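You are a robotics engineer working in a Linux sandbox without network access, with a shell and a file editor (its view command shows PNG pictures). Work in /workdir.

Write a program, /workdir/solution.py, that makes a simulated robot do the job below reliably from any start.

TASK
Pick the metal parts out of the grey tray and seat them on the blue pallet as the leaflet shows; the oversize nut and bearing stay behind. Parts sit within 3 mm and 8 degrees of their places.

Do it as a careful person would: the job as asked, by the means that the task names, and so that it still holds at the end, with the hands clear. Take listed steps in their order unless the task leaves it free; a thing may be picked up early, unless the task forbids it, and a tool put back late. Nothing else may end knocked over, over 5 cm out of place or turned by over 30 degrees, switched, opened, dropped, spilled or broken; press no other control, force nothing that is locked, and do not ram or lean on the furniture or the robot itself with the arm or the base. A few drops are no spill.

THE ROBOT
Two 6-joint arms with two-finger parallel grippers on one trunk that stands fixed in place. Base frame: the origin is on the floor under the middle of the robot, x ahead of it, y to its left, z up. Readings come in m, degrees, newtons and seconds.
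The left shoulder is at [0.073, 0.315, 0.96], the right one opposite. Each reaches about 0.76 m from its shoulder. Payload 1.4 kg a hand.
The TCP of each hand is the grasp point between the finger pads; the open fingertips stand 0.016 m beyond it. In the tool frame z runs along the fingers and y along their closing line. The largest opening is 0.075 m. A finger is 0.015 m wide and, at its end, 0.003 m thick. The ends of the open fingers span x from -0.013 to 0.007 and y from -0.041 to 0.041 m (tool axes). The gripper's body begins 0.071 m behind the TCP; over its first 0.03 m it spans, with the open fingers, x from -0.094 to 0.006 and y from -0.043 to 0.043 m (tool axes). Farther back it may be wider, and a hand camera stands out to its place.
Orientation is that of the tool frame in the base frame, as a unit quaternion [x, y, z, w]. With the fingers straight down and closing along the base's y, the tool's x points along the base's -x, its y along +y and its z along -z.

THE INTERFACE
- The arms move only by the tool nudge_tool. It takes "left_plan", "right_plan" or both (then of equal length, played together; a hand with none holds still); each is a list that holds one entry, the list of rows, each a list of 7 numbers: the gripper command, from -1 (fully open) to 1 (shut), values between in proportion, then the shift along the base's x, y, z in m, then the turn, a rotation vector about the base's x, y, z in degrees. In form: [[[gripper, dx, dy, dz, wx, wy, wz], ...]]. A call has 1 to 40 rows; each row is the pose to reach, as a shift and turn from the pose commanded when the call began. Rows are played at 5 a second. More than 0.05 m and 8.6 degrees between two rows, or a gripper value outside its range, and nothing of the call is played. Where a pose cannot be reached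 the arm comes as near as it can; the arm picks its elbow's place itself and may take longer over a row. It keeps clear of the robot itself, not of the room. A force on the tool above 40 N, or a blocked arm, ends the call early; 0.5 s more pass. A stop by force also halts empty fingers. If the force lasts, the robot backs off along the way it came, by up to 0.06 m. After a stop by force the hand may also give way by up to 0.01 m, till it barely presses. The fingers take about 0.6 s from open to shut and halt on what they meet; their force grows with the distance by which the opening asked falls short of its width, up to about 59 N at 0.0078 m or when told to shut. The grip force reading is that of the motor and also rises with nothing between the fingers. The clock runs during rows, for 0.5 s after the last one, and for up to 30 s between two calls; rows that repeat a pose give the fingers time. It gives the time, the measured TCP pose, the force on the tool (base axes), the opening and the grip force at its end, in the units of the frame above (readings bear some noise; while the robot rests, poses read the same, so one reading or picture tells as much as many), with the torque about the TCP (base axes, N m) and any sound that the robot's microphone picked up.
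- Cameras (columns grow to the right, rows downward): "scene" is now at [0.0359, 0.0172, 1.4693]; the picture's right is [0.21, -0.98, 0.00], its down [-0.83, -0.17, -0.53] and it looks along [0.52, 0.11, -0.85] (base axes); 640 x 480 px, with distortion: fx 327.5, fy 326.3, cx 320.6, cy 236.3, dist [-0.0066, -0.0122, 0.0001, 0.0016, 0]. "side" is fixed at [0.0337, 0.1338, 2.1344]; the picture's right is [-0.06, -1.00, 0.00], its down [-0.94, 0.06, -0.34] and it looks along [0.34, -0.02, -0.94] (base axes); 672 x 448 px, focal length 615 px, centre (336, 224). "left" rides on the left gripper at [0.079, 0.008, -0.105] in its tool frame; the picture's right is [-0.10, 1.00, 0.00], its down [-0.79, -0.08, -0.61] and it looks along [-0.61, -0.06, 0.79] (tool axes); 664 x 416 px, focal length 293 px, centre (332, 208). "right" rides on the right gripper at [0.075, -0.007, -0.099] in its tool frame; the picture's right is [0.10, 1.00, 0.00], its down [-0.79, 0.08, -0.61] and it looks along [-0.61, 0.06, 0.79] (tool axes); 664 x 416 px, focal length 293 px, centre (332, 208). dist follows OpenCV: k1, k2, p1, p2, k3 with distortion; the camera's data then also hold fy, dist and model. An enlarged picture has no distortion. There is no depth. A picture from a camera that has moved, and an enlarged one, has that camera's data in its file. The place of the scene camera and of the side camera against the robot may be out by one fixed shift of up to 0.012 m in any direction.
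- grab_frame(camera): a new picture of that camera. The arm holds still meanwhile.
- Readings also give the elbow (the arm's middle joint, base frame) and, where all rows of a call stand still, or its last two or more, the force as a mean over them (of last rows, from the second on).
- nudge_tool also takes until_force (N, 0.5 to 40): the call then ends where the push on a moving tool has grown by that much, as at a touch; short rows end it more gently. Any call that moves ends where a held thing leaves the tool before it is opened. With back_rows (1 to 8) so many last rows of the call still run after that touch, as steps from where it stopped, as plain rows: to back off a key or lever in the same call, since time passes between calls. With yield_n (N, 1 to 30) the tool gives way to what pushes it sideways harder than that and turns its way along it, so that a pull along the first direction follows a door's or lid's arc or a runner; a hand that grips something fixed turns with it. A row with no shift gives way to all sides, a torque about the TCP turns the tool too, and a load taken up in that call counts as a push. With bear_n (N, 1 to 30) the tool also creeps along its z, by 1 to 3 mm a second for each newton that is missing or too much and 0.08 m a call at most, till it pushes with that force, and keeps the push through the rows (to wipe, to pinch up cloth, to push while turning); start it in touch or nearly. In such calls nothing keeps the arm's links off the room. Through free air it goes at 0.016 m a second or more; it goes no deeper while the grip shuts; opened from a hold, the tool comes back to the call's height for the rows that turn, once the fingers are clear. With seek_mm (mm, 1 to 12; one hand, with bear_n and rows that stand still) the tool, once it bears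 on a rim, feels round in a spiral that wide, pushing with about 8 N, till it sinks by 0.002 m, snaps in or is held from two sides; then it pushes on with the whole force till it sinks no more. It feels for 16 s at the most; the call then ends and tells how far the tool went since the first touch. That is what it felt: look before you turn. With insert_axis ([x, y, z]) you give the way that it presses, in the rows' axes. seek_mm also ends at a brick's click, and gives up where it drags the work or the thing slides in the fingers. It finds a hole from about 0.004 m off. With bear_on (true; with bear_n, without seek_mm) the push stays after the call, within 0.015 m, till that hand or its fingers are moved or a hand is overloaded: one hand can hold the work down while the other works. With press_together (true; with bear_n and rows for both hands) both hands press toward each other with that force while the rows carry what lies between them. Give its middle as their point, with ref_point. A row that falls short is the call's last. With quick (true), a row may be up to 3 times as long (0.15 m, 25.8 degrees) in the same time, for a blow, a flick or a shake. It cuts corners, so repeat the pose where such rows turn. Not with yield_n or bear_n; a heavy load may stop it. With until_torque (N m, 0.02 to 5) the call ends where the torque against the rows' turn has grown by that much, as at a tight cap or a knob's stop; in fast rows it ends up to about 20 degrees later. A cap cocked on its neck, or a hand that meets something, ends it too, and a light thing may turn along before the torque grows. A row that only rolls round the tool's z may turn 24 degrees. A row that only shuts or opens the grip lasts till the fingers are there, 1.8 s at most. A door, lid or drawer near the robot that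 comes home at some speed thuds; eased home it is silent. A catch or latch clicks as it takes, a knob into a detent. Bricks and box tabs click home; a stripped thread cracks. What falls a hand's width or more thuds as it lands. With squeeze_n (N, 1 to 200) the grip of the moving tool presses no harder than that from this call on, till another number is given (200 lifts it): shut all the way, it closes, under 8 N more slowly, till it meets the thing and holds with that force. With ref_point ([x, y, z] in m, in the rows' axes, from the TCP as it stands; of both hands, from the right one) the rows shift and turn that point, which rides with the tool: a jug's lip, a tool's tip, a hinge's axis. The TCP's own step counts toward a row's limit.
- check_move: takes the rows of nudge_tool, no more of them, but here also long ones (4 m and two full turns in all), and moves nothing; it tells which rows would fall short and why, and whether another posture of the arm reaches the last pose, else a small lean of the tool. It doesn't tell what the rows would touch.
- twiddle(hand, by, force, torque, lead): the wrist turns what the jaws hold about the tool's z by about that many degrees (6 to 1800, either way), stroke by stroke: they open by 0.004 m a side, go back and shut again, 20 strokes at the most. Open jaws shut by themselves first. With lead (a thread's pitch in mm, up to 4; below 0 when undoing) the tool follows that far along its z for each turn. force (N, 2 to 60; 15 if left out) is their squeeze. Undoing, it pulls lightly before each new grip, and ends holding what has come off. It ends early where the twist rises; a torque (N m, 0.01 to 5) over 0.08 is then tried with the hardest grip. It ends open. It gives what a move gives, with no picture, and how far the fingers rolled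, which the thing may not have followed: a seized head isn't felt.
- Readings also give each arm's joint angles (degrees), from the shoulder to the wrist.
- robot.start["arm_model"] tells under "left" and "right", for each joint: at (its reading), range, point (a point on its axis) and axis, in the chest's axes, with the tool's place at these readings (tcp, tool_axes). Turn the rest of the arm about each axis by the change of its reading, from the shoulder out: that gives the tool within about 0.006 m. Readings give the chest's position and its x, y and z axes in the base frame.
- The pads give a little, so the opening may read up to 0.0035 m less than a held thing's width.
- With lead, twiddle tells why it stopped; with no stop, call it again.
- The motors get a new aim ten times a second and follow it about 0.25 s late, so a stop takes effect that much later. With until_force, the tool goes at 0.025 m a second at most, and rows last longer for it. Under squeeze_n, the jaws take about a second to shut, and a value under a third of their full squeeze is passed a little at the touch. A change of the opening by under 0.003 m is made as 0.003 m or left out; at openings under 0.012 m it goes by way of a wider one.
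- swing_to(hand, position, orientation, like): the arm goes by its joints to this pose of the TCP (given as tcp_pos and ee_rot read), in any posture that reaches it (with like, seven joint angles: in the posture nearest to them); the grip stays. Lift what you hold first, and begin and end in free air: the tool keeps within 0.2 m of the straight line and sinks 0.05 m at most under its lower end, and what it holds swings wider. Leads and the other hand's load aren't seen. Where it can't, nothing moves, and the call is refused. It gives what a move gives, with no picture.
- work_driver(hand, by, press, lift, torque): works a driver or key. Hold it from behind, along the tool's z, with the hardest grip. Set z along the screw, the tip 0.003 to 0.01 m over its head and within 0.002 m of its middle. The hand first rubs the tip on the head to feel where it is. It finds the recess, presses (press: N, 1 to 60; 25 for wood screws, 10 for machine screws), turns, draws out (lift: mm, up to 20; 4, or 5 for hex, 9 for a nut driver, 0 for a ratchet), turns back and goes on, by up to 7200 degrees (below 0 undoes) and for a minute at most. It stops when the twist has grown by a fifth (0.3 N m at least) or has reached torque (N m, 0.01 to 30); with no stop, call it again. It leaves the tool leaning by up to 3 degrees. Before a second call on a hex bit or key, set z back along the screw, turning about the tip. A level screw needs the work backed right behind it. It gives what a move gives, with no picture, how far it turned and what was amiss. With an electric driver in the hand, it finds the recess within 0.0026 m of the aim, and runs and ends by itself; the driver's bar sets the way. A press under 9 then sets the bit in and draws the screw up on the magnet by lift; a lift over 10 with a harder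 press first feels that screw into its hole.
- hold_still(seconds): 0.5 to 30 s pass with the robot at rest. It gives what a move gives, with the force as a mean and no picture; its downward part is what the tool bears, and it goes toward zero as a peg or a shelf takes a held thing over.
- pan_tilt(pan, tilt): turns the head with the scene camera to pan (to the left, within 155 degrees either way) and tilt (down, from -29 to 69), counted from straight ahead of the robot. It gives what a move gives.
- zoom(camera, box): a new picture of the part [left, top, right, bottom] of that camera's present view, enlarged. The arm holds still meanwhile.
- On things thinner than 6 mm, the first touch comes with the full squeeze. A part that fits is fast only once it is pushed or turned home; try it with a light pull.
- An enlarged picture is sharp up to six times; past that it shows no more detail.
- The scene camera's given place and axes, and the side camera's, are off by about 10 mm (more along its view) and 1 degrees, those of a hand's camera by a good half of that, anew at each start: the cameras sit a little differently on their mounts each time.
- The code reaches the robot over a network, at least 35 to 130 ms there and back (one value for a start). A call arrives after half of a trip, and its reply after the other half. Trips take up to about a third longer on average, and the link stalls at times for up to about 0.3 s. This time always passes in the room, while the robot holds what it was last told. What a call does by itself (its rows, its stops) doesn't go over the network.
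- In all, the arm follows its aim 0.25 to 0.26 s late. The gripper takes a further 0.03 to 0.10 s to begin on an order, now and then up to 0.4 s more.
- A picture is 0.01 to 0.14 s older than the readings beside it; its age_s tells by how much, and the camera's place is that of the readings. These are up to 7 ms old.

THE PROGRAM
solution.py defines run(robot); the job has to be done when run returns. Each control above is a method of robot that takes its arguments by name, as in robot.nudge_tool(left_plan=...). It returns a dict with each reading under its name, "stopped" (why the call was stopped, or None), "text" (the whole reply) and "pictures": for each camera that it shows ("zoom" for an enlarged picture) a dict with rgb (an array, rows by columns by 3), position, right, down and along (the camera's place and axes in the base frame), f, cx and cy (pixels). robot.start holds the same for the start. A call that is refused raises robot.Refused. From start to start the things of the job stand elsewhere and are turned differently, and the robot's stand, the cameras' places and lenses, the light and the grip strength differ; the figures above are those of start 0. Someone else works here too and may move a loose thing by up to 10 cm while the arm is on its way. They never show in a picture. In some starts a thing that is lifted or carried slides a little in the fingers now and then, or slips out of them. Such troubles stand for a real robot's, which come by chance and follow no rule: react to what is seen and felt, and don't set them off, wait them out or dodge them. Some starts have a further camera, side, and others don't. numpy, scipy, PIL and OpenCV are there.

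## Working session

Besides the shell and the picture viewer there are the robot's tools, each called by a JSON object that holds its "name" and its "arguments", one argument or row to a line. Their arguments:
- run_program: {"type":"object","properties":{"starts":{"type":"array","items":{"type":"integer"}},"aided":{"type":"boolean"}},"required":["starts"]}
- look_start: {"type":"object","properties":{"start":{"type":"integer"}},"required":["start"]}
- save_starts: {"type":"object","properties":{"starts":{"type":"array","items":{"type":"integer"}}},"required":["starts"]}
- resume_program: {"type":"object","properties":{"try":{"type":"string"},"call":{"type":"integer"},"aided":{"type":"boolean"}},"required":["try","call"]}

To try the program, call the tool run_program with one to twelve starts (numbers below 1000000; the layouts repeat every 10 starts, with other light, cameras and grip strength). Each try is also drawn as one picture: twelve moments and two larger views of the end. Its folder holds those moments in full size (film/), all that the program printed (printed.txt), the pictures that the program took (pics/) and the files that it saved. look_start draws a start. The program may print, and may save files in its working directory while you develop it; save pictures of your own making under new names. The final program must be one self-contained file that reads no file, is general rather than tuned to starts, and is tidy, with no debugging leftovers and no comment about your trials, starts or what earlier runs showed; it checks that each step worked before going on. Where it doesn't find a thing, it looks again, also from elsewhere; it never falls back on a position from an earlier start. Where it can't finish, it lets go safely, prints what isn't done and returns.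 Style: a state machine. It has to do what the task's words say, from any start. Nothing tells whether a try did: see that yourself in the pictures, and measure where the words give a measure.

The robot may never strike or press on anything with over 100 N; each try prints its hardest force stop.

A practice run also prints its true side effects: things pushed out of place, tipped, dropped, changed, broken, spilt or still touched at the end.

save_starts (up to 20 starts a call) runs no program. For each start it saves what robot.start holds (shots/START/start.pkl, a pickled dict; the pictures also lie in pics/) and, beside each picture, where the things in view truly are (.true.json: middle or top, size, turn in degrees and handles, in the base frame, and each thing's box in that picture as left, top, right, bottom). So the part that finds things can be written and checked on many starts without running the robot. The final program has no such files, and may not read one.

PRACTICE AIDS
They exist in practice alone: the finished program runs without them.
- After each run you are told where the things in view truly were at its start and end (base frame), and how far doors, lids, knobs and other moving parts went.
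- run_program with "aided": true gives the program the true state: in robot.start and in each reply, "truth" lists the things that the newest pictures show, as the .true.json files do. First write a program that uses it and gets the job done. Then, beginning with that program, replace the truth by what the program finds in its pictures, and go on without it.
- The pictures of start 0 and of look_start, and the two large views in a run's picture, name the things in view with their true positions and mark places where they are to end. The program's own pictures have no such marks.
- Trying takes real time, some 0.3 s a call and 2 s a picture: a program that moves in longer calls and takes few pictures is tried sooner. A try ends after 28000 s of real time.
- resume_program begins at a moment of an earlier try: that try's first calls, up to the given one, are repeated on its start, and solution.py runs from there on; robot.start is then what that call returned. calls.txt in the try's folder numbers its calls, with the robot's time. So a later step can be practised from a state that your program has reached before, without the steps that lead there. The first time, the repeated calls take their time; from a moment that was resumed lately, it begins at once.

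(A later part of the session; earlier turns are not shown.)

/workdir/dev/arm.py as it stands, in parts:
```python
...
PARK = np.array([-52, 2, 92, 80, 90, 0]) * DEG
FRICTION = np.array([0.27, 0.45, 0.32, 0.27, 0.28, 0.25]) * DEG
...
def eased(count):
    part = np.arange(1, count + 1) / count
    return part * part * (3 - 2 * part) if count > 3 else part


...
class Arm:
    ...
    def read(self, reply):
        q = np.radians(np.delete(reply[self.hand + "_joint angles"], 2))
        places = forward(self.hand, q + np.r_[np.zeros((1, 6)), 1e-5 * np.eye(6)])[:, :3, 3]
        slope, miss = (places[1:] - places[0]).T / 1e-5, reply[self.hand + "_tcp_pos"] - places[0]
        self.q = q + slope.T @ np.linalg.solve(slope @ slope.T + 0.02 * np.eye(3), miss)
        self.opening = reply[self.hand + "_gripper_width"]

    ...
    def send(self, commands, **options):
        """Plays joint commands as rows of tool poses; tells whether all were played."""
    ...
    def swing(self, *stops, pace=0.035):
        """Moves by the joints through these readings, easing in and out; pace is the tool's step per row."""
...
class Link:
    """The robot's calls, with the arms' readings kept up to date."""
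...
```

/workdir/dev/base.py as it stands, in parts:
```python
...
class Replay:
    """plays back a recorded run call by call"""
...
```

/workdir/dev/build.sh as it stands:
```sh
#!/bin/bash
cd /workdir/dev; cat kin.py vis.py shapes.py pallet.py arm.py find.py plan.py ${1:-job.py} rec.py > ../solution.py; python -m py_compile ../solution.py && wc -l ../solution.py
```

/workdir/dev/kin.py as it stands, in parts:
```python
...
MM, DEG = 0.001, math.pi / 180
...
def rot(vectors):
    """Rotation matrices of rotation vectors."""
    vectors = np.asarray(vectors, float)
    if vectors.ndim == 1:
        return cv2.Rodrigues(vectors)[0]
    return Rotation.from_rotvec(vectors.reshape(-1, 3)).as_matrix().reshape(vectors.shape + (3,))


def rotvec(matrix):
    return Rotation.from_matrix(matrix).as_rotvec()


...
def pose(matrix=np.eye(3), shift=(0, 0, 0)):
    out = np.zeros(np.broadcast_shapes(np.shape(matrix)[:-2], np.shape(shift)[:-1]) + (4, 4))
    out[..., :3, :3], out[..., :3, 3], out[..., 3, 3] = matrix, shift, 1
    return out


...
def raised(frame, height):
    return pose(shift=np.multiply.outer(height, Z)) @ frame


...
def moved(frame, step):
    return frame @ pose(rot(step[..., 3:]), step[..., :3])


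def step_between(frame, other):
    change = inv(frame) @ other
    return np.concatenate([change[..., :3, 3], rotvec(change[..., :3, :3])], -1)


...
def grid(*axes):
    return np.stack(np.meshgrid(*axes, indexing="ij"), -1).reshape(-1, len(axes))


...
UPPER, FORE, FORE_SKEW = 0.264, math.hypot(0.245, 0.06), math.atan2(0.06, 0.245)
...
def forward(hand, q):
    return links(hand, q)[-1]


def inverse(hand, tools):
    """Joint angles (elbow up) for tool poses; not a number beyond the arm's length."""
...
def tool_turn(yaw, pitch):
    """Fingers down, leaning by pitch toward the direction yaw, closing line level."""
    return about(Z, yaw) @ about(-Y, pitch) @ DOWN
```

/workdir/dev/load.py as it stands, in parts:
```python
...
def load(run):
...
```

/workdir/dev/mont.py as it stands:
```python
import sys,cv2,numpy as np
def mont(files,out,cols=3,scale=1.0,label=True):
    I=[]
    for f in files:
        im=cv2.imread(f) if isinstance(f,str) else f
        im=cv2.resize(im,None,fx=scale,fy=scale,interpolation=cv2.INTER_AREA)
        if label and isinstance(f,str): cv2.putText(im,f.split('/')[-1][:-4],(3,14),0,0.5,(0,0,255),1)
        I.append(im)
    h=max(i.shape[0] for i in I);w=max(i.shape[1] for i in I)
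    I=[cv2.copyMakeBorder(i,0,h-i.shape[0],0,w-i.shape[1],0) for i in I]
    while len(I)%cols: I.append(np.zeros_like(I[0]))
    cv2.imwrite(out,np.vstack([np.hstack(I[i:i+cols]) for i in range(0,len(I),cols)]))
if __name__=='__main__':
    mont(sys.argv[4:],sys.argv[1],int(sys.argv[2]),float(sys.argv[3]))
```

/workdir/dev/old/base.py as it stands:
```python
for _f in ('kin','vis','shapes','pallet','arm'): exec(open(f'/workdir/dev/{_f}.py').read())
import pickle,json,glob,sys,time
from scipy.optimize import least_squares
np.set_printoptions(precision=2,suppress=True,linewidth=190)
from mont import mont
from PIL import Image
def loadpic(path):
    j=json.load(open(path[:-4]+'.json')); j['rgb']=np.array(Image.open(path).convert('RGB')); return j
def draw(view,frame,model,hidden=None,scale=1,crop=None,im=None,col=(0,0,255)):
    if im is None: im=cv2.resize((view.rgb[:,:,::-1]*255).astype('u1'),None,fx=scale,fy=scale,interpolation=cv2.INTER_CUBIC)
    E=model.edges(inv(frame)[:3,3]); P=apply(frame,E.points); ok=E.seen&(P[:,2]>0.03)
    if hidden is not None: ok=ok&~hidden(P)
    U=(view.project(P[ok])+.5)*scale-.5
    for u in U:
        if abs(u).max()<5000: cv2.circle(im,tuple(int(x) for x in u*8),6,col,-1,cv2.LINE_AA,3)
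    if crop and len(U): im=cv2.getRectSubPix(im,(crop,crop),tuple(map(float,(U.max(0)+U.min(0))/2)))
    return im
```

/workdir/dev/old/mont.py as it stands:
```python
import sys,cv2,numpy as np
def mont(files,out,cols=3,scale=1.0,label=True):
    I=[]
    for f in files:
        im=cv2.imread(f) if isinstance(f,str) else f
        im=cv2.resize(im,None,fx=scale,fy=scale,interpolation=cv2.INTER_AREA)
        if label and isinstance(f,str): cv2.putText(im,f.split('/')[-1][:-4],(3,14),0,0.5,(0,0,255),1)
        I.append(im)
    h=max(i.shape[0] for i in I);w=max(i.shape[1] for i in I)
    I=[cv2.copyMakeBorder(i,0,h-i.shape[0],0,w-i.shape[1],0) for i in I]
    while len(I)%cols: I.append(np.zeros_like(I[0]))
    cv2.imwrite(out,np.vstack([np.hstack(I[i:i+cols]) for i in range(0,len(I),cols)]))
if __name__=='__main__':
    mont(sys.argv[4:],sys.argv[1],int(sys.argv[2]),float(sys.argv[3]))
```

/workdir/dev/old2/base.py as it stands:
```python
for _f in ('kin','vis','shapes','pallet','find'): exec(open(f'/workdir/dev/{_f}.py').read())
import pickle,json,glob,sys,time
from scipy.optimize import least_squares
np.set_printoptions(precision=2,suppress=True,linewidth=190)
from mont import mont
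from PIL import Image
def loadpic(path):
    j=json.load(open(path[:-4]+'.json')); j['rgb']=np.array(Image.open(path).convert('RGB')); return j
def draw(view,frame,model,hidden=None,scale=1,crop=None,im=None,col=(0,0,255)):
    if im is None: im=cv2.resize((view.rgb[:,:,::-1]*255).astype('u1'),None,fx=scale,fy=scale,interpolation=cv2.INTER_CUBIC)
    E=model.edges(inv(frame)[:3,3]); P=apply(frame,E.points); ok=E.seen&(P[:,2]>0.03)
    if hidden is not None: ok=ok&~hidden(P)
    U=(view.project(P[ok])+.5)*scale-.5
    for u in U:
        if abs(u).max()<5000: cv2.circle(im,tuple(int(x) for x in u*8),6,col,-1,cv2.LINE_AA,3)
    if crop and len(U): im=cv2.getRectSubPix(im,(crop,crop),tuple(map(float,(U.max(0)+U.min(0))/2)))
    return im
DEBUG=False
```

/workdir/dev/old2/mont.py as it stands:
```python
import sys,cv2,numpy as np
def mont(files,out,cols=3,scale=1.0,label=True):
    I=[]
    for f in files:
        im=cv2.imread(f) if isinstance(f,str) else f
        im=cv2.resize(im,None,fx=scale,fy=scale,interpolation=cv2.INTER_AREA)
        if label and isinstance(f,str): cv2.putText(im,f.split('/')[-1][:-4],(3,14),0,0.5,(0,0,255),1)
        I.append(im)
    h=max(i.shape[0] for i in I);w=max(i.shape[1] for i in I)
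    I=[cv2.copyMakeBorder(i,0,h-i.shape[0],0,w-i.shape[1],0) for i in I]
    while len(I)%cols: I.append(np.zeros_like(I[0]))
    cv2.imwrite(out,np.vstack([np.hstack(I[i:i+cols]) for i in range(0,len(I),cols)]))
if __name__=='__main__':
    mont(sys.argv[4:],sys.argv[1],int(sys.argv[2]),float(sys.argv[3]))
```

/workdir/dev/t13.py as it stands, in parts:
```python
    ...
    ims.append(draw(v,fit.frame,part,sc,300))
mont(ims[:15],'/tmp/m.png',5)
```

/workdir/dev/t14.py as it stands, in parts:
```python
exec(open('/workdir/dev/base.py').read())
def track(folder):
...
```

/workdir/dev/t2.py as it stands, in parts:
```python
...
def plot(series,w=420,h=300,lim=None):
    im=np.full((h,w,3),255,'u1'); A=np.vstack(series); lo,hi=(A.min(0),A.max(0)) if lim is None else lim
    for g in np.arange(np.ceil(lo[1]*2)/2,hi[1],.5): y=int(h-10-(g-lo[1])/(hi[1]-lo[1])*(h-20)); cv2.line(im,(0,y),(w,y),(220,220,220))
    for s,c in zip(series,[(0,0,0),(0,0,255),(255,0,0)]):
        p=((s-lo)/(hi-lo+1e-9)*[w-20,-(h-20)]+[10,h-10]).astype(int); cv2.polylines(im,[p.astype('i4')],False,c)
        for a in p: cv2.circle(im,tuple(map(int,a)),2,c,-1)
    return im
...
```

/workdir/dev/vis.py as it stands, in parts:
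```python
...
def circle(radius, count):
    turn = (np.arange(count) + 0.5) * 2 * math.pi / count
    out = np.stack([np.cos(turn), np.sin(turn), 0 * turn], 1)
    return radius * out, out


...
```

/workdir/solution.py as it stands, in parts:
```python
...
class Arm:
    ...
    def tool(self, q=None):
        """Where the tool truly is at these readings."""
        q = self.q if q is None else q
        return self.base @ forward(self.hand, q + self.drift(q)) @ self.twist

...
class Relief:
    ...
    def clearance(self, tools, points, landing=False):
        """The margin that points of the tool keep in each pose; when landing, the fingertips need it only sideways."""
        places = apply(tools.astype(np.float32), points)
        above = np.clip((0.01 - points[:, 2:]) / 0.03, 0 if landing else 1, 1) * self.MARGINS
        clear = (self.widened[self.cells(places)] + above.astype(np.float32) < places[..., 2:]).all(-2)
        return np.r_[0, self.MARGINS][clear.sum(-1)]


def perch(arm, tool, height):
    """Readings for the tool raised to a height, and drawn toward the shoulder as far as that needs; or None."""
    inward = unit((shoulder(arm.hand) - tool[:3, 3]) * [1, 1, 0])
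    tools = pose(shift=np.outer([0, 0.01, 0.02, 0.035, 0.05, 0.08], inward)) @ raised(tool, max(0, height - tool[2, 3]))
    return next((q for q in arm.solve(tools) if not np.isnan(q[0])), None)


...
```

```bash
cd /workdir/dev; cat > t15.py <<'EOF'
import sys
sys.argv=sys.argv; __name__='x'
exec(open('/workdir/dev/t14.py').read())
def torque(h,q):
    up=np.sin(q[1]); fo=np.sin(q[1]+q[2]-FORE_SKEW); ha=-np.sin(q[1]+q[2]+q[3]-math.pi)
    return np.array([0,up+.8*fo+.25*ha,fo+.3*ha,ha,0,0])
for f in sys.argv[1:]:
  R,out=track(f)
  for h in out:
    rs=[r for r in out[h] if not np.isnan(r['path']).any()]
    def sim(p):
        res=[]; ways=[]
        for r in rs:
            q=r['q0'].copy()
            for c in r['path'][1:]:
                t=torque(h,c); F=p[:6]*DEG+np.r_[0,p[12:15],0,0]*DEG*np.abs(t); c=c+p[6:12]*DEG+np.r_[0,p[15:18],0,0]*DEG*t
                q=np.clip(q,c-F,c+F)
            res.append(r['q']-q)
        return np.array(res)/DEG
    p=least_squares(lambda p:np.r_[sim(p).ravel(),.1*p[6:]],np.r_[FRICTION/DEG,np.zeros(12)],loss='soft_l1',f_scale=.1,max_nfev=12).x
    e=sim(p); print(f[-10:],h,len(rs),'F',p[:6],'kF',p[12:15],'off',p[6:12],'sag',p[15:18])
    far=np.array([r['q'][2]<55*DEG for r in rs]); n=np.array([len(r['path'])-1 for r in rs])
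    for nm,m in (('near swing',~far&(n>12)),('near short',~far&(n<=12)),('far swing',far&(n>12)),('far short',far&(n<=12))):
        if m.any(): print('    ',nm,m.sum(),'med',np.median(abs(e[m]),0),'90%',np.percentile(abs(e[m]),90,0))
EOF
export OMP_NUM_THREADS=1; time python t15.py ../runs/016_start3 ../runs/016_start0
```

```text
016_start3 left 44 F [ 0.24  0.14 -0.06  0.44  0.38  0.33] kF [ 0.38  0.41 -0.25] off [ 0.03 -0.16 -1.16  0.07 -0.06 -0.02] sag [ 0.22  1.15 -0.06]
     near swing 9 med [0.08 0.08 0.1  0.1  0.14 0.06] 90% [0.23 0.3  0.27 0.24 0.32 0.21]
     near short 25 med [0.05 0.09 0.09 0.12 0.03 0.06] 90% [0.11 0.38 0.58 0.44 0.16 0.19]
     far swing 4 med [0.04 0.14 0.63 0.63 0.13 0.03] 90% [0.1  0.37 1.16 1.02 0.23 0.14]
     far short 6 med [0.09 0.14 0.37 0.28 0.07 0.04] 90% [0.11 0.29 1.09 0.49 0.25 0.11]
016_start3 right 254 F [0.22 0.36 0.13 0.34 0.42 0.28] kF [0.28 0.37 0.43] off [-0.04 -0.07  0.48 -0.08 -0.01 -0.05] sag [ 0.12 -0.36  0.35]
     near swing 55 med [0.1  0.14 0.17 0.15 0.1  0.14] 90% [0.22 0.39 0.65 0.48 0.23 0.34]
     near short 134 med [0.05 0.11 0.15 0.23 0.1  0.09] 90% [0.19 0.33 0.46 0.52 0.28 0.2 ]
     far swing 16 med [0.05 0.41 0.78 0.23 0.17 0.07] 90% [0.18 0.97 1.93 1.54 0.51 0.24]
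     far short 49 med [0.04 0.2  0.36 0.3  0.1  0.06] 90% [0.11 0.69 0.89 0.7  0.2  0.15]
016_start0 left 185 F [ 0.21 -0.15  0.45  0.27  0.34  0.31] kF [0.7  0.07 0.42] off [ 0.05 -0.1  -0.35  0.   -0.04  0.05] sag [0.19 0.43 0.55]
     near swing 35 med [0.07 0.12 0.18 0.15 0.13 0.1 ] 90% [0.2  0.35 0.4  0.4  0.44 0.36]
     near short 98 med [0.04 0.11 0.2  0.21 0.09 0.07] 90% [0.2  0.44 0.64 0.59 0.34 0.25]
     far swing 14 med [0.06 0.39 0.76 0.36 0.09 0.09] 90% [0.14 0.76 1.28 0.8  0.24 0.26]
     far short 38 med [0.03 0.11 0.21 0.22 0.05 0.06] 90% [0.1  0.33 0.77 0.56 0.16 0.1 ]
016_start0 right 121 F [0.24 0.07 1.68 0.26 0.48 0.42] kF [ 0.58 -1.19  0.46] off [ 0.04 -0.15  0.6  -0.04  0.09  0.03] sag [ 0.18 -0.37 -0.23]
     near swing 28 med [0.11 0.11 0.24 0.18 0.17 0.13] 90% [0.22 0.37 0.51 0.56 0.54 0.44]
     near short 63 med [0.05 0.1  0.2  0.22 0.03 0.05] 90% [0.1  0.38 0.62 0.53 0.27 0.14]
     far swing 7 med [0.07 0.29 0.18 0.32 0.14 0.15] 90% [0.15 0.36 0.49 0.58 0.25 0.3 ]
     far short 23 med [0.06 0.13 0.37 0.39 0.14 0.06] 90% [0.1  0.39 0.75 0.62 0.27 0.17]
real	0m26.274s
user	0m26.092s
sys	0m0.088s
```

```bash
cd /workdir/dev; cat > exp6.py <<'EOF'

def run(robot):
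    link=Link(robot); link.arms[1].swing(PARK); arm=link.arms[0]; out=[]
    def go(path,tag):
        arm.send(list(path)); out.append((tag,arm.command.copy(),arm.q.copy(),len(path)))
    def still(n,tag):
        for i in range(n): go([arm.command],tag)
    def line(goal,n): return arm.command+np.outer(eased(n),goal-arm.command)
    go(line(PARK,14),'park'); still(3,'still')
    for r,p,sp in ((.33,0,0),(.45,0,60),(.53,15,0),(.585,32,0),(.45,-25,90)):
        az=22*DEG; T=pose(tool_turn(az,p*DEG)@rot(sp*DEG*Z),[.06+r*math.cos(az),.3+r*math.sin(az),.82])
        lo,hi=inverse('left',T),inverse('left',raised(T,.04))
        if np.isnan(hi).any(): print('no',r); continue
        print(r,lo/DEG,hi/DEG)
        go(line(hi,22),'swing'); still(4,'still')
        go(inverse('left',raised(T,.04*(1-eased(6)))),'down'); still(3,'still')
        go(inverse('left',raised(T,.04*eased(6))),'up'); still(3,'still')
        go(inverse('left',raised(T,.04*(1-eased(16)))),'slowdown'); still(2,'still')
        for a in list(np.arange(.3,1.6,.3))+list(np.arange(1.2,-1.6,-.3))+list(np.arange(-1.2,1.6,.3)):
            go([lo+a*DEG*np.array([1,1,-1,1,1,1])],'loop')
        go([lo+a*DEG*np.array([1,1,-1,1,1,1]) for a in (-1.4,-1.4,1.15,1.15,-.95,-.95,.75,.75,-.6,-.6,.45,.45,-.3,-.3,.15,0)],'dither'); still(1,'still')
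        go(line(PARK,22),'park'); still(1,'still')
    import pickle; pickle.dump(out,open('exp.pkl','wb'))
EOF
./build.sh exp6.py
```

```text
1637 ../solution.py
```

{"name": "run_program", "arguments": {
  "starts": [3,17],
  "aided": true
}}

```text
start 3: the program ran to its end; ended at 217 s after 185 calls; force stops 0; side effects: none; picture: runs/017_start3/film.png
truly, at the start (base frame, m): kit pallet middle [0.433, -0.393, 0.761], turned 93.0 degrees; cap screw middle [0.474, 0.161, 0.812], turned 9.0 degrees; cap screw middle [0.472, -0.065, 0.812], turned -14.0 degrees; bronze bush middle [0.549, 0.174, 0.817], turned -90.0 degrees; bronze bush middle [0.477, 0.01, 0.817], turned -90.0 degrees; shaft collar middle [0.549, -0.086, 0.811], turned 110.0 degrees; shaft collar middle [0.406, 0.045, 0.811], turned -15.0 degrees; toothed pulley middle [0.47, 0.082, 0.817], turned -90.0 degrees; ball bearing middle [0.4, 0.111, 0.811], turned -90.0 degrees; steel nut middle [0.554, 0.044, 0.811], turned -76.0 degrees; steel nut middle [0.393, 0.175, 0.811], turned -49.0 degrees; parallel key middle [0.544, 0.104, 0.81], turned -28.0 degrees; parallel key middle [0.403, -0.079, 0.81], turned 14.0 degrees; oversize nut middle [0.393, -0.013, 0.813], turned -70.0 degrees; oversize bearing middle [0.541, -0.02, 0.811], turned -90.0 degrees; grey picking tray middle [0.468, 0.046, 0.799], turned 0.0 degrees
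truly, at the end (base frame, m): kit pallet middle [0.433, -0.393, 0.761], turned 93.0 degrees; cap screw middle [0.474, 0.161, 0.812], turned 9.0 degrees; cap screw middle [0.472, -0.065, 0.812], turned -14.0 degrees; bronze bush middle [0.549, 0.174, 0.817], turned -90.0 degrees; bronze bush middle [0.477, 0.01, 0.817], turned -90.0 degrees; shaft collar middle [0.549, -0.086, 0.811], turned 110.0 degrees; shaft collar middle [0.406, 0.045, 0.811], turned -15.0 degrees; toothed pulley middle [0.47, 0.082, 0.817], turned -90.0 degrees; ball bearing middle [0.4, 0.111, 0.811], turned -90.0 degrees; steel nut middle [0.554, 0.044, 0.811], turned -76.0 degrees; steel nut middle [0.393, 0.175, 0.811], turned -49.0 degrees; parallel key middle [0.544, 0.104, 0.81], turned -28.0 degrees; parallel key middle [0.403, -0.079, 0.81], turned 14.0 degrees
0.33 [-22.   30.9 102.9  46.2  90.   -0. ] [-22.   27.1  98.7  54.2  90.   -0. ]
0.45 [-17.4  52.3  65.5  62.2  90.  -55.4] [-17.4  50.2  60.   69.7  90.  -55.4]
0.53 [-22.   64.5  41.6  58.9  90.   -0. ] [-22.   65.6  30.3  69.1  90.   -0. ]
0.585 [-22.   59.4  55.2  33.4  90.    0. ] [-22.   57.7  49.3  41.1  90.    0. ]
no 0.45
real 84 cpu 1

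start 17: the program ran to its end; ended at 213 s after 185 calls; force stops 0; side effects: none; picture: runs/017_start17/film.png
truly, at the start (base frame, m): kit pallet middle [0.433, -0.335, 0.761], turned -11.0 degrees; cap screw middle [0.47, 0.166, 0.812], turned 6.0 degrees; cap screw middle [0.458, -0.06, 0.812], turned -16.0 degrees; bronze bush middle [0.546, 0.176, 0.817], turned -92.0 degrees; bronze bush middle [0.466, 0.015, 0.817], turned -92.0 degrees; shaft collar middle [0.535, -0.084, 0.811], turned 108.0 degrees; shaft collar middle [0.397, 0.053, 0.811], turned -17.0 degrees; toothed pulley middle [0.462, 0.087, 0.817], turned -92.0 degrees; ball bearing middle [0.393, 0.119, 0.811], turned -92.0 degrees; steel nut middle [0.545, 0.046, 0.811], turned -78.0 degrees; steel nut middle [0.39, 0.183, 0.811], turned -51.0 degrees; parallel key middle [0.537, 0.106, 0.81], turned -30.0 degrees; parallel key middle [0.389, -0.071, 0.81], turned 12.0 degrees; oversize nut middle [0.381, -0.004, 0.813], turned -72.0 degrees; oversize bearing middle [0.529, -0.017, 0.811], turned -92.0 degrees; grey picking tray middle [0.459, 0.051, 0.799], turned -2.0 degrees
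truly, at the end (base frame, m): kit pallet middle [0.433, -0.335, 0.761], turned -11.0 degrees; cap screw middle [0.47, 0.166, 0.812], turned 6.0 degrees; cap screw middle [0.458, -0.06, 0.812], turned -16.0 degrees; bronze bush middle [0.546, 0.176, 0.817], turned -92.0 degrees; bronze bush middle [0.466, 0.015, 0.817], turned -92.0 degrees; shaft collar middle [0.535, -0.084, 0.811], turned 108.0 degrees; shaft collar middle [0.397, 0.053, 0.811], turned -17.0 degrees; toothed pulley middle [0.462, 0.087, 0.817], turned -92.0 degrees; ball bearing middle [0.393, 0.119, 0.811], turned -92.0 degrees; steel nut middle [0.545, 0.046, 0.811], turned -78.0 degrees; steel nut middle [0.39, 0.183, 0.811], turned -51.0 degrees; parallel key middle [0.537, 0.106, 0.81], turned -30.0 degrees; parallel key middle [0.389, -0.071, 0.81], turned 12.0 degrees
0.33 [-22.   30.9 102.9  46.2  90.   -0. ] [-22.   27.1  98.7  54.2  90.   -0. ]
0.45 [-17.4  52.3  65.5  62.2  90.  -55.4] [-17.4  50.2  60.   69.7  90.  -55.4]
0.53 [-22.   64.5  41.6  58.9  90.   -0. ] [-22.   65.6  30.3  69.1  90.   -0. ]
0.585 [-22.   59.4  55.2  33.4  90.    0. ] [-22.   57.7  49.3  41.1  90.    0. ]
no 0.45
real 81 cpu 1
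```

```bash
cd /workdir/dev; cat > t16.py <<'EOF'
exec(open('/workdir/dev/base.py').read())
import matplotlib; matplotlib.use('Agg'); import matplotlib.pyplot as plt
fig,ax=plt.subplots(6,1,figsize=(16,11))
for s in (3,17):
    o=pickle.load(open(f'/workdir/runs/017_start{s}/exp.pkl','rb'))
    e=np.array([(r[2]-r[1])/DEG for r in o])
    for j in range(6):
        ax[j].plot(e[:,j],'.-'); ax[j].grid(True); ax[j].set_ylabel('J%d'%(j+1))
for i,r in enumerate(o):
    if r[0] not in('still','loop'):
        ax[0].text(i,0.5,r[0],rotation=90,fontsize=8)
        for a in ax: a.axvline(i,color='k',lw=.4)
plt.tight_layout(); plt.savefig('/tmp/m.png',dpi=90)
EOF
python t16.py 2>&1 | tail -1
```

```text
ModuleNotFoundError: No module named 'matplotlib'
```

View /tmp/m.png

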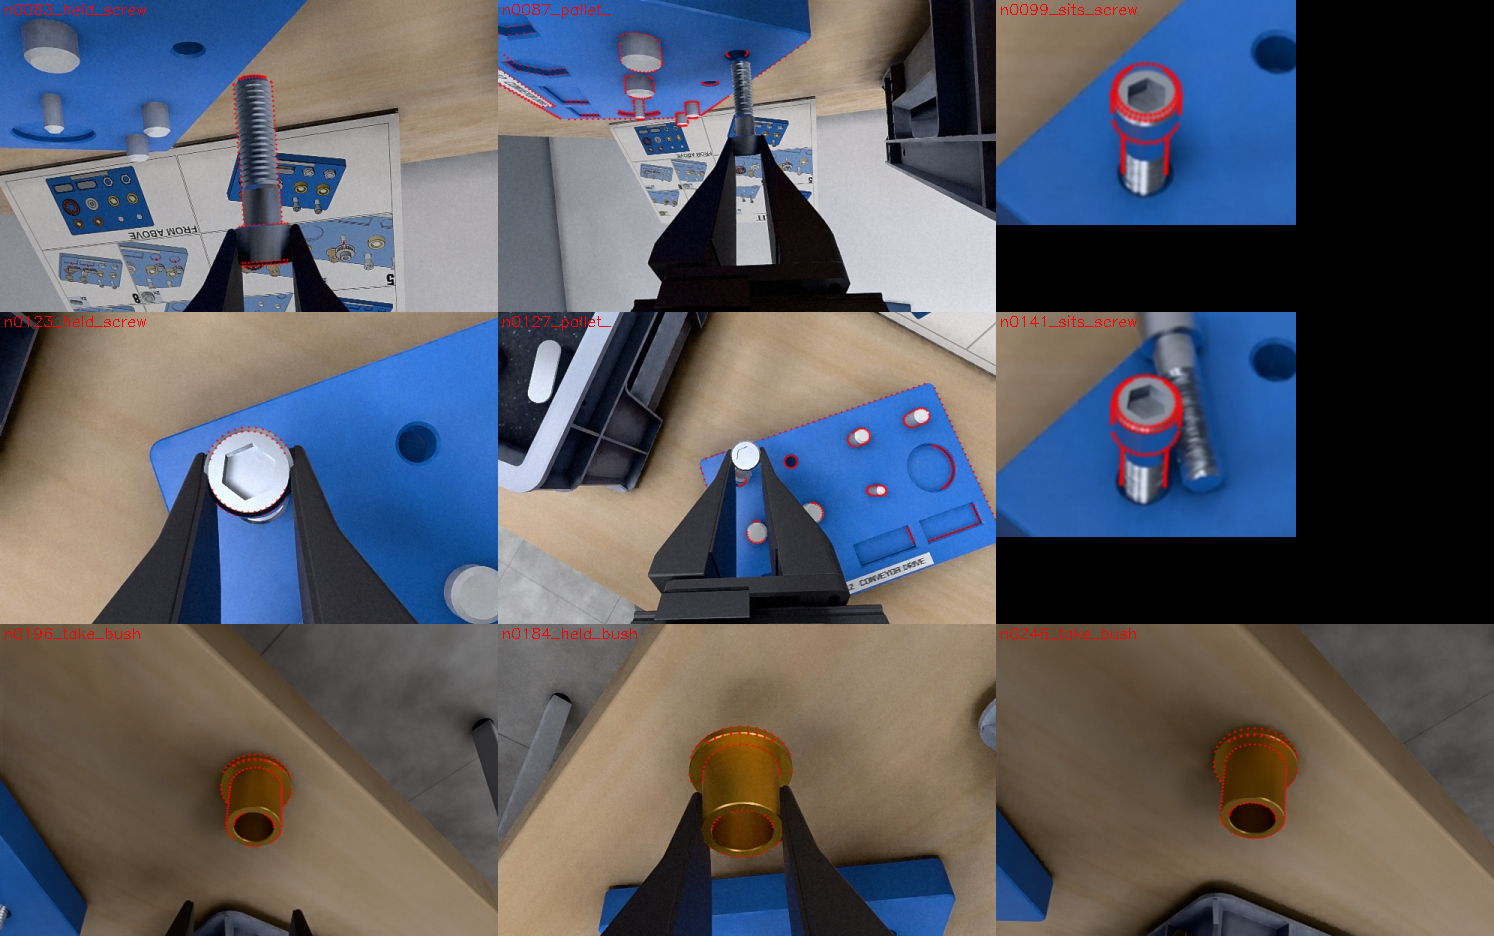

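```bash
cd /workdir/dev; cat > t16.py <<'EOF'
exec(open('/workdir/dev/base.py').read())
im=np.full((1080,1500,3),255,'u1')
for s,c in ((3,(200,0,0)),(17,(0,0,220))):
    o=pickle.load(open(f'/workdir/runs/017_start{s}/exp.pkl','rb'))
    e=np.array([(r[2]-r[1])/DEG for r in o]); x=20+np.arange(len(o))*8
    for j in range(6):
        y0=90+180*j
        for v in (-1,-.5,0,.5,1): cv2.line(im,(0,int(y0-70*v)),(1500,int(y0-70*v)),(0,0,0) if v==0 else (210,210,210))
        P=np.c_[x,y0-70*e[:,j]].astype(np.int32); cv2.polylines(im,[P],False,c,1,cv2.LINE_AA)
        for p in P: cv2.circle(im,tuple(map(int,p)),2,c,-1)
for i,r in enumerate(o):
    if r[0] not in('still','loop'): cv2.line(im,(x[i],0),(x[i],1080),(150,200,150)); cv2.putText(im,r[0][:2],(x[i]-4,12),0,.45,(0,0,0))
cv2.imwrite('/tmp/m.png',im)
EOF
python t16.py 2>&1 | tail -1
```

```text
(no output)
```

View /tmp/m.png

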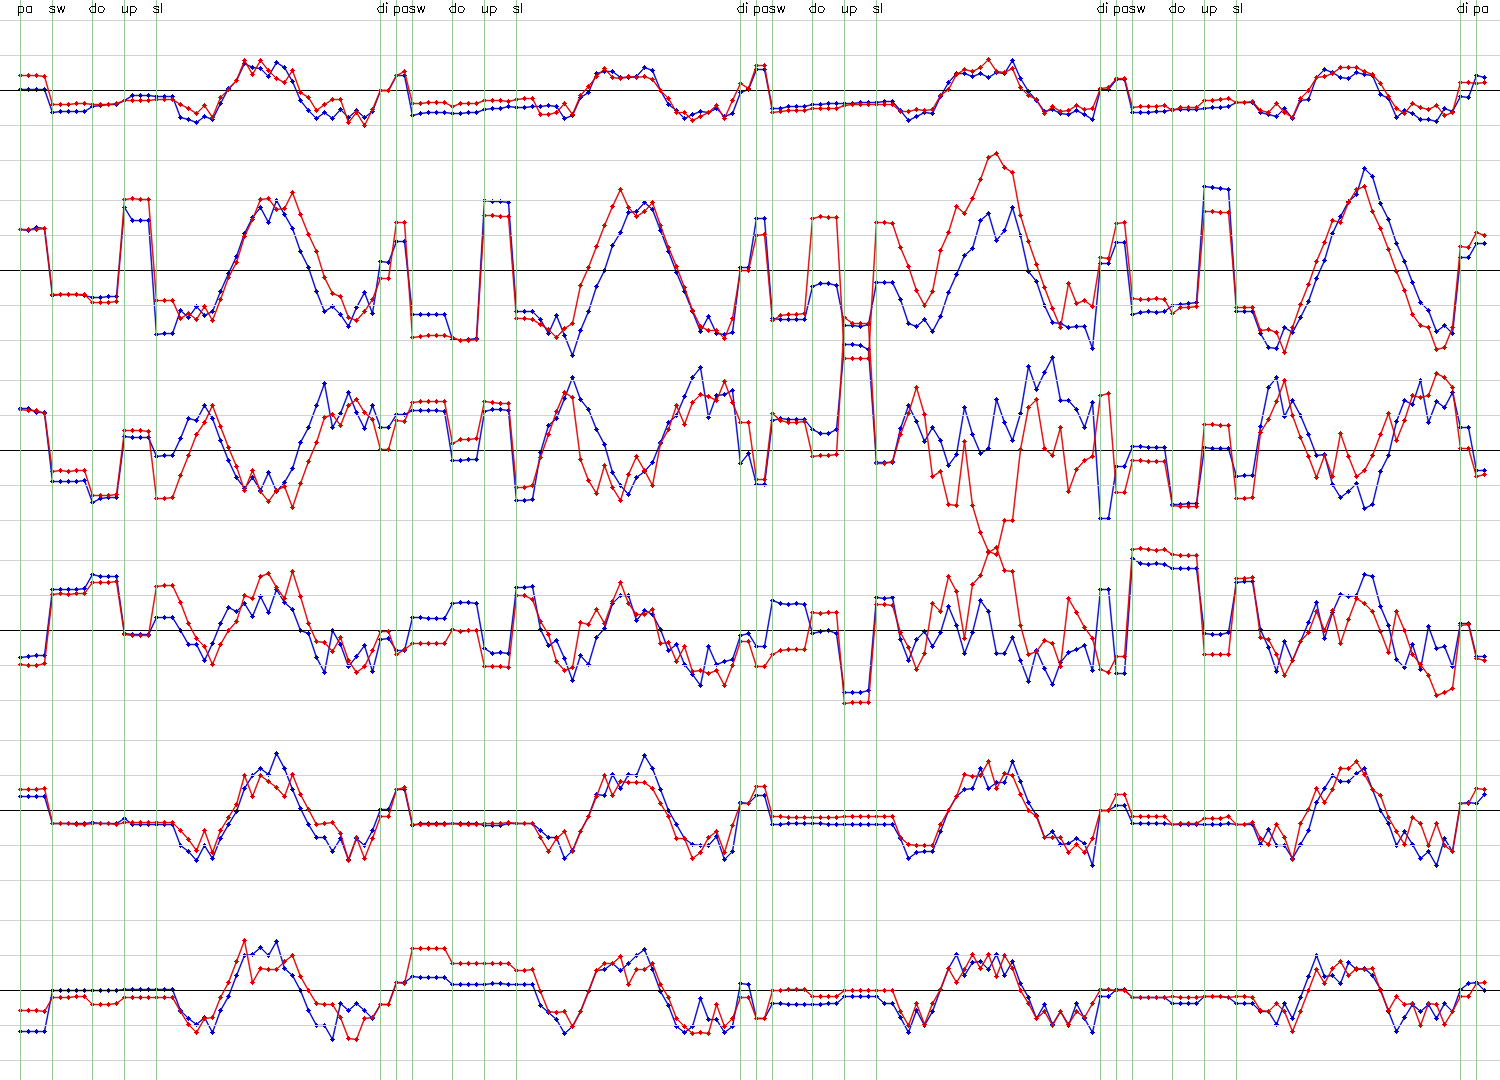

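```bash
cd /workdir/dev; cat > exp6.py <<'EOF'

def run(robot):
    link=Link(robot); link.arms[1].swing(PARK); arm=link.arms[0]; out=[]; dice=np.random.default_rng(0)
    F=np.array([.33,.85,.6,.5,.5,.5])*DEG
    def line(goal,n): return arm.command+np.outer(eased(n),goal-arm.command)
    arm.send(list(line(PARK,14)))
    schemes=[(0,0,1,0),(1.3,4,1,0),(1.8,6,1,0),(2.5,6,1,0),(1.8,6,1,1),(2.5,10,1,1),(1.3,8,2,0),(1.8,10,2,0)]
    for r,p,sp in ((.33,0,0),(.45,0,60),(.53,15,0),(.585,32,0)):
        az=22*DEG; T=pose(tool_turn(az,p*DEG)@rot(sp*DEG*Z),[.06+r*math.cos(az),.3+r*math.sin(az),.82])
        arm.send(list(line(inverse('left',raised(T,.03)),22)))
        for rep in range(5):
          for k,(A,n,per,pat) in enumerate(schemes):
            T0=pose(shift=dice.uniform(-.005,.005,3))@raised(T,.03); T1=pose(shift=dice.uniform(-.002,.002,3))@T
            arm.send(list(line(inverse('left',T0),2)))
            path=inverse('left',moved(T0,np.outer(eased(5),step_between(T0,T1))))
            if A==0:
                way=np.sign(np.diff(np.r_[[arm.q],path],axis=0)); path=path+way*FRICTION
            else:
                path=np.r_[path,[path[-1]]*n]; amp=np.r_[np.ones(5),np.linspace(1,0,n+1)[1:]]
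                sg=(-1.)**(np.arange(len(path))//per)*dice.choice([-1,1])
                path=path+np.outer(amp*sg*A,F*([1,1,-1,1,1,1],[1,1,1,-1,1,1])[pat])
            arm.send(list(path)); got=forward('left',arm.q); R=rot(az*Z)
            out.append((r,k,(got-T1)[:3,3]@R,rotvec(got[:3,:3]@T1[:3,:3].T)@R))
    import pickle; pickle.dump((schemes,out),open('exp.pkl','wb'))
EOF
./build.sh exp6.py
cat > t17.py <<'EOF'
exec(open('/workdir/dev/base.py').read())
np.set_printoptions(precision=1)
for f in sys.argv[1:]:
    sch,o=pickle.load(open(f+'/exp.pkl','rb'))
    rs=sorted({x[0] for x in o})
    for k,s in enumerate(sch):
        E=[np.array([x[2] for x in o if x[0]==r and x[1]==k])*1e3 for r in rs]; W=np.array([x[3] for x in o if x[1]==k])/DEG
        print(s,'rms',np.sqrt(np.mean(np.vstack(E)**2,0)),'sd',np.sqrt(np.mean([e.var(0,ddof=1) for e in E],0)),'rot',np.sqrt((W**2).mean(0)),'means',*[e.mean(0) for e in E])
EOF
```

```text
1638 ../solution.py
```

{"name": "run_program", "arguments": {
  "starts": [13],
  "aided": true
}}

```text
start 13: the program ran to its end; ended at 666 s after 326 calls; force stops 0; side effects: none; picture: runs/018_start13/film.png
truly, at the start (base frame, m): kit pallet middle [0.433, -0.393, 0.761], turned 93.0 degrees; cap screw middle [0.474, 0.161, 0.812], turned 9.0 degrees; cap screw middle [0.472, -0.065, 0.812], turned -14.0 degrees; bronze bush middle [0.549, 0.174, 0.817], turned -90.0 degrees; bronze bush middle [0.477, 0.01, 0.817], turned -90.0 degrees; shaft collar middle [0.549, -0.086, 0.811], turned 110.0 degrees; shaft collar middle [0.406, 0.045, 0.811], turned -15.0 degrees; toothed pulley middle [0.47, 0.082, 0.817], turned -90.0 degrees; ball bearing middle [0.4, 0.111, 0.811], turned -90.0 degrees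; steel nut middle [0.554, 0.044, 0.811], turned -76.0 degrees; steel nut middle [0.393, 0.175, 0.811], turned -49.0 degrees; parallel key middle [0.544, 0.104, 0.81], turned -28.0 degrees; parallel key middle [0.403, -0.079, 0.81], turned 14.0 degrees; oversize nut middle [0.393, -0.013, 0.813], turned -70.0 degrees; oversize bearing middle [0.541, -0.02, 0.811], turned -90.0 degrees; grey picking tray middle [0.468, 0.046, 0.799], turned 0.0 degrees
truly, at the end (base frame, m): kit pallet middle [0.433, -0.393, 0.761], turned 93.0 degrees; cap screw middle [0.474, 0.161, 0.812], turned 9.0 degrees; cap screw middle [0.472, -0.065, 0.812], turned -14.0 degrees; bronze bush middle [0.549, 0.174, 0.817], turned -90.0 degrees; bronze bush middle [0.477, 0.01, 0.817], turned -90.0 degrees; shaft collar middle [0.549, -0.086, 0.811], turned 110.0 degrees; shaft collar middle [0.406, 0.045, 0.811], turned -15.0 degrees; toothed pulley middle [0.47, 0.082, 0.817], turned -90.0 degrees; ball bearing middle [0.4, 0.111, 0.811], turned -90.0 degrees; steel nut middle [0.554, 0.044, 0.811], turned -76.0 degrees; steel nut middle [0.393, 0.175, 0.811], turned -49.0 degrees; parallel key middle [0.544, 0.104, 0.81], turned -28.0 degrees; parallel key middle [0.403, -0.079, 0.81], turned 14.0 degrees
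real 258 cpu 2
```

```bash
cd /workdir/dev; python t17.py ../runs/018_start13 | sed 's/  */ /g'
```

```text
(0, 0, 1, 0) rms [0.8 0.7 2.3] sd [0.8 0.7 2.1] rot [0.1 0.3 0.1] means [ 0.4 -0.3 1.4] [0.3 0. 0.9] [-0.7 0.1 -0.7] [ 0.2 -0.3 2. ]
(1.3, 4, 1, 0) rms [1.1 0.6 2.4] sd [0.8 0.6 1.7] rot [0.1 0.3 0.1] means [1. 0. 2.1] [ 0.8 -0.1 2.3] [-0.5 -0.3 -0.2] [ 0.7 -0.3 2.1]
(1.8, 6, 1, 0) rms [0.8 0.6 1.6] sd [0.8 0.4 1.4] rot [0.1 0.2 0.1] means [0.6 0.2 0.7] [ 0.1 -0.5 0.7] [-0.5 -0.4 -1.6] [-0.1 -0.5 0.4]
(2.5, 6, 1, 0) rms [0.9 0.5 1.6] sd [0.8 0.3 1.6] rot [0.1 0.2 0.1] means [ 0.4 -0.1 0.4] [-0.3 -0.5 -0. ] [-0.8 -0.2 -1.1] [-0.3 -0.5 0.8]
(1.8, 6, 1, 1) rms [1. 0.5 1.8] sd [0.7 0.5 1.4] rot [0.1 0.2 0.1] means [-0.5 0.4 0.5] [-0.5 -0.3 -0. ] [-1.3 0.1 -2.3] [-0.4 -0.1 -0.8]
(2.5, 10, 1, 1) rms [1.3 0.4 2. ] sd [0.7 0.4 0.7] rot [0.1 0.3 0.1] means [-0.8 -0.1 -0.7] [-0.4 -0.2 -1. ] [-1.3 -0.2 -2. ] [-1.5 -0.1 -3. ]
(1.3, 8, 2, 0) rms [1. 0.6 1.8] sd [0.9 0.6 1.6] rot [0.1 0.2 0.1] means [-0.6 0.2 -1.4] [-0. -0.4 0.9] [-0.9 -0.2 -0.6] [0.1 0.1 1.4]
(1.8, 10, 2, 0) rms [1.1 0.7 2. ] sd [0.6 0.7 1.2] rot [0.1 0.2 0.1] means [-1. 0.1 -0.8] [-0.6 -0.2 -0.4] [-1.4 -0.4 -2.7] [-0.7 0. -1.9]
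```

```bash
cd /workdir/runs/016_start3; ls | grep -v "locate\|pallet\|sits_screw" | tr '\n' ' ' | cut -c1-1500; python ../../dev/mont.py /tmp/m.png 3 0.75 n0065_held_screw.jpg n0137_held_screw.jpg n0104_held_screw.jpg n0123_take_screw.jpg n0356_take_bearing.jpg n0485_pallet_.jpg ../016_start0/n0484_sits_key.jpg ../016_start0/n0485_sits_key.jpg n0515_sits_nut.jpg
```

```text
calls.txt film film.png log.txt n0060_take_screw.jpg n0065_held_screw.jpg n0075_take_screw.jpg n0079_held_screw.jpg n0089_take_screw.jpg n0099_take_screw.jpg n0105_held_screw.jpg n0108_held_screw.jpg n0123_take_screw.jpg n0132_take_screw.jpg n0137_held_screw.jpg n0152_take_screw.jpg n0157_held_screw.jpg n0160_held_screw.jpg n0175_take_screw.jpg n0184_take_screw.jpg n0213_take_bush.jpg n0218_held_bush.jpg n0221_held_bush.jpg n0236_take_bush.jpg n0241_held_bush.jpg n0254_take_bush.jpg n0259_held_bush.jpg n0262_held_bush.jpg n0275_take_collar.jpg n0280_held_collar.jpg n0283_held_collar.jpg n0296_take_collar.jpg n0301_held_collar.jpg n0304_held_collar.jpg n0321_take_pulley.jpg n0326_held_pulley.jpg n0329_held_pulley.jpg n0341_take_bearing.jpg n0349_still_bearing.jpg n0350_still_screw.jpg n0356_take_bearing.jpg n0364_take_bearing.jpg n0369_held_bearing.jpg n0382_take_bearing.jpg n0387_held_bearing.jpg n0390_held_bearing.jpg n0408_take_nut.jpg n0412_held_nut.jpg n0421_still_screw.jpg n0426_take_nut.jpg n0439_take_nut.jpg n0443_held_nut.jpg n0456_take_nut.jpg n0461_held_nut.jpg n0464_held_nut.jpg n0479_take_nut.jpg n0484_held_nut.jpg n0490_still_screw.jpg n0496_held_nut.jpg n0499_held_nut.jpg n0512_sits_nut.jpg n0513_sits_nut.jpg n0518_take_nut.jpg n0523_held_nut.jpg n0526_held_nut.jpg n0543_take_key.jpg n0548_held_key.jpg n0551_held_key.jpg n0563_sits_key.jpg n0568_take_key.jpg n0573_held_key.jpg n0586_take_key.jpg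 n0591_held_key.jpg n0594_held_key.jpg n0606_sits_key.jpg pics print[ WARN:0@0.031] global loadsave.cpp:275 findDecoder imread_('n0104_held_screw.jpg'): can't open/read file: check file path/integrity
Traceback (most recent call last):
  File "/workdir/runs/016_start3/../../dev/mont.py", line 14, in <module>
    mont(sys.argv[4:],sys.argv[1],int(sys.argv[2]),float(sys.argv[3]))
    ~~~~^^^^^^^^^^^^^^^^^^^^^^^^^^^^^^^^^^^^^^^^^^^^^^^^^^^^^^^^^^^^^^
  File "/workdir/runs/016_start3/../../dev/mont.py", line 6, in mont
    im=cv2.resize(im,None,fx=scale,fy=scale,interpolation=cv2.INTER_AREA)
cv2.error: OpenCV(4.12.0) /io/opencv/modules/imgproc/src/resize.cpp:4208: error: (-215:Assertion failed) !ssize.empty() in function 'resize'
```

```bash
cd /workdir/runs/016_start3; python ../../dev/mont.py /tmp/m.png 3 0.75 n0065_held_screw.jpg n0137_held_screw.jpg n0105_held_screw.jpg n0123_take_screw.jpg n0356_take_bearing.jpg n048*_pallet_.jpg $(ls ../016_start0/n048*_sits_key.jpg) n0513_sits_nut.jpg
```

```text
(no output)
```

View /tmp/m.png

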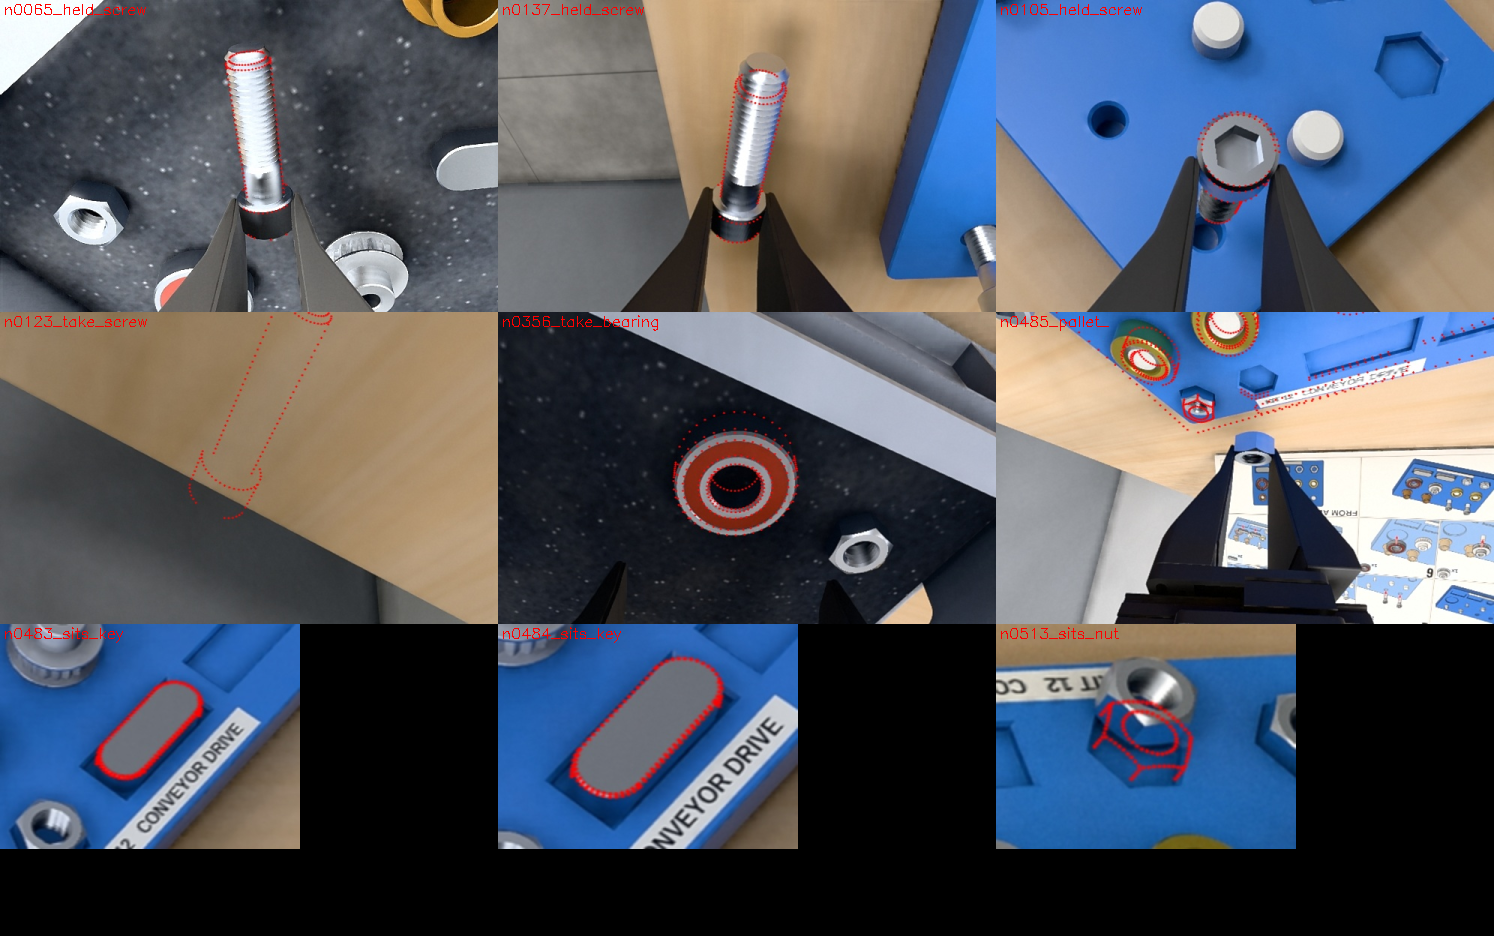

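```bash
cd /workdir/dev; cat > rp.py <<'EOF'
# replay(folder, hooks): runs the folder's own program on its recording; hooks(ns,r) may patch it
import sys,os
exec(open('/workdir/dev/base.py').read())
class Stop(BaseException): pass
def replay(folder,hooks,until=10**9):
    folder='/workdir/runs/'+folder; os.makedirs('/tmp/rp',exist_ok=True); os.chdir('/tmp/rp')
    ns={}; exec(open(folder+'/solution.py').read(),ns); r=Replay(folder)
    ns['note']=lambda *a:None; ns['log']=lambda *a:None; hooks(ns,r)
    reply=r.reply
    def rep(i):
        if i>=until: raise Stop
        return reply(i)
    r.reply=rep; job=ns['Job'](r); ns['job']=job
    try: job.run()
    except Stop: pass
    np.set_printoptions(precision=2)
    return ns,job,r
EOF
cat > t18.py <<'EOF'
exec(open('/workdir/dev/rp.py').read())
def hooks(ns,r):
    old=ns['route']
    def route(arm,relief,goal,points,wanted):
        out=old(arm,relief,goal,points,wanted)
        if out is None:
            print('q',arm.q/DEG,goal/DEG); ends=arm.tool(np.array([arm.q,goal])); print(ends[:,:3,3],ends[:,:3,2])
            for rise in (0,.04,.1,.14,.18,.22):
                stops=[perch(arm,e,ends[:,2,3].min()+rise) for e in ends] if rise else []
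                if any(s is None for s in stops): print(rise,[s is None for s in stops]); continue
                stops=[arm.q,*stops,goal]
                way=np.concatenate([np.linspace(a,b,int(np.abs(b-a).max()/.03)+2) for a,b in zip(stops,stops[1:])]); T=arm.tool(way)
                print(rise,np.array([arm.tool(s)[:3,3] for s in stops]).round(2).tolist(),(relief.clearance(T,points)*1e3).astype(int))
            raise Stop
        return out
    ns['route']=route
replay('016_start3',hooks)
EOF
export OMP_NUM_THREADS=1; python t18.py
```

```text
q [47.3 54.2 63.1 17.9 81.9 -4.9] [-51.5  57.6  64.5  85.7  59.1  45.1]
[[ 0.5  0.1  0.8]
 [ 0.4 -0.5  0.9]] [[ 0.3  0.6 -0.8]
 [ 0.2  0.7 -0.7]]
0 [[0.47, 0.14, 0.84], [0.38, -0.52, 0.86]] [10  6  4  0  0  0  0  0  0  0  0  0  0  0  0  0  0  0  0  0  0  0  0  0 10 14 14 14 14 14 14 14 14 14 14 14 10  6  0  0  0  0  2  4  6  6  6 10  4  4  6  6 10 14 14 14
 24 24 24]
0.04 [[0.47, 0.14, 0.84], [0.47, 0.14, 0.88], [0.37, -0.51, 0.88], [0.38, -0.52, 0.86]] [10 14 14 14 14 24 24 24 14 14 14 14 14 10 10  4  2  6  6  6  4  2  0  0  0  0  0  0  0  0 14 24 24 44 44 44 24 24 24 24 14 14 14 14 14 14 14 14 24 24 24 24 14 14 14 14
 24 24 24 24 24 24 24 24 44 44 24 24 24]
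0.1 [False, True]
0.14 [False, True]
0.18 [False, True]
0.22 [False, True]
```

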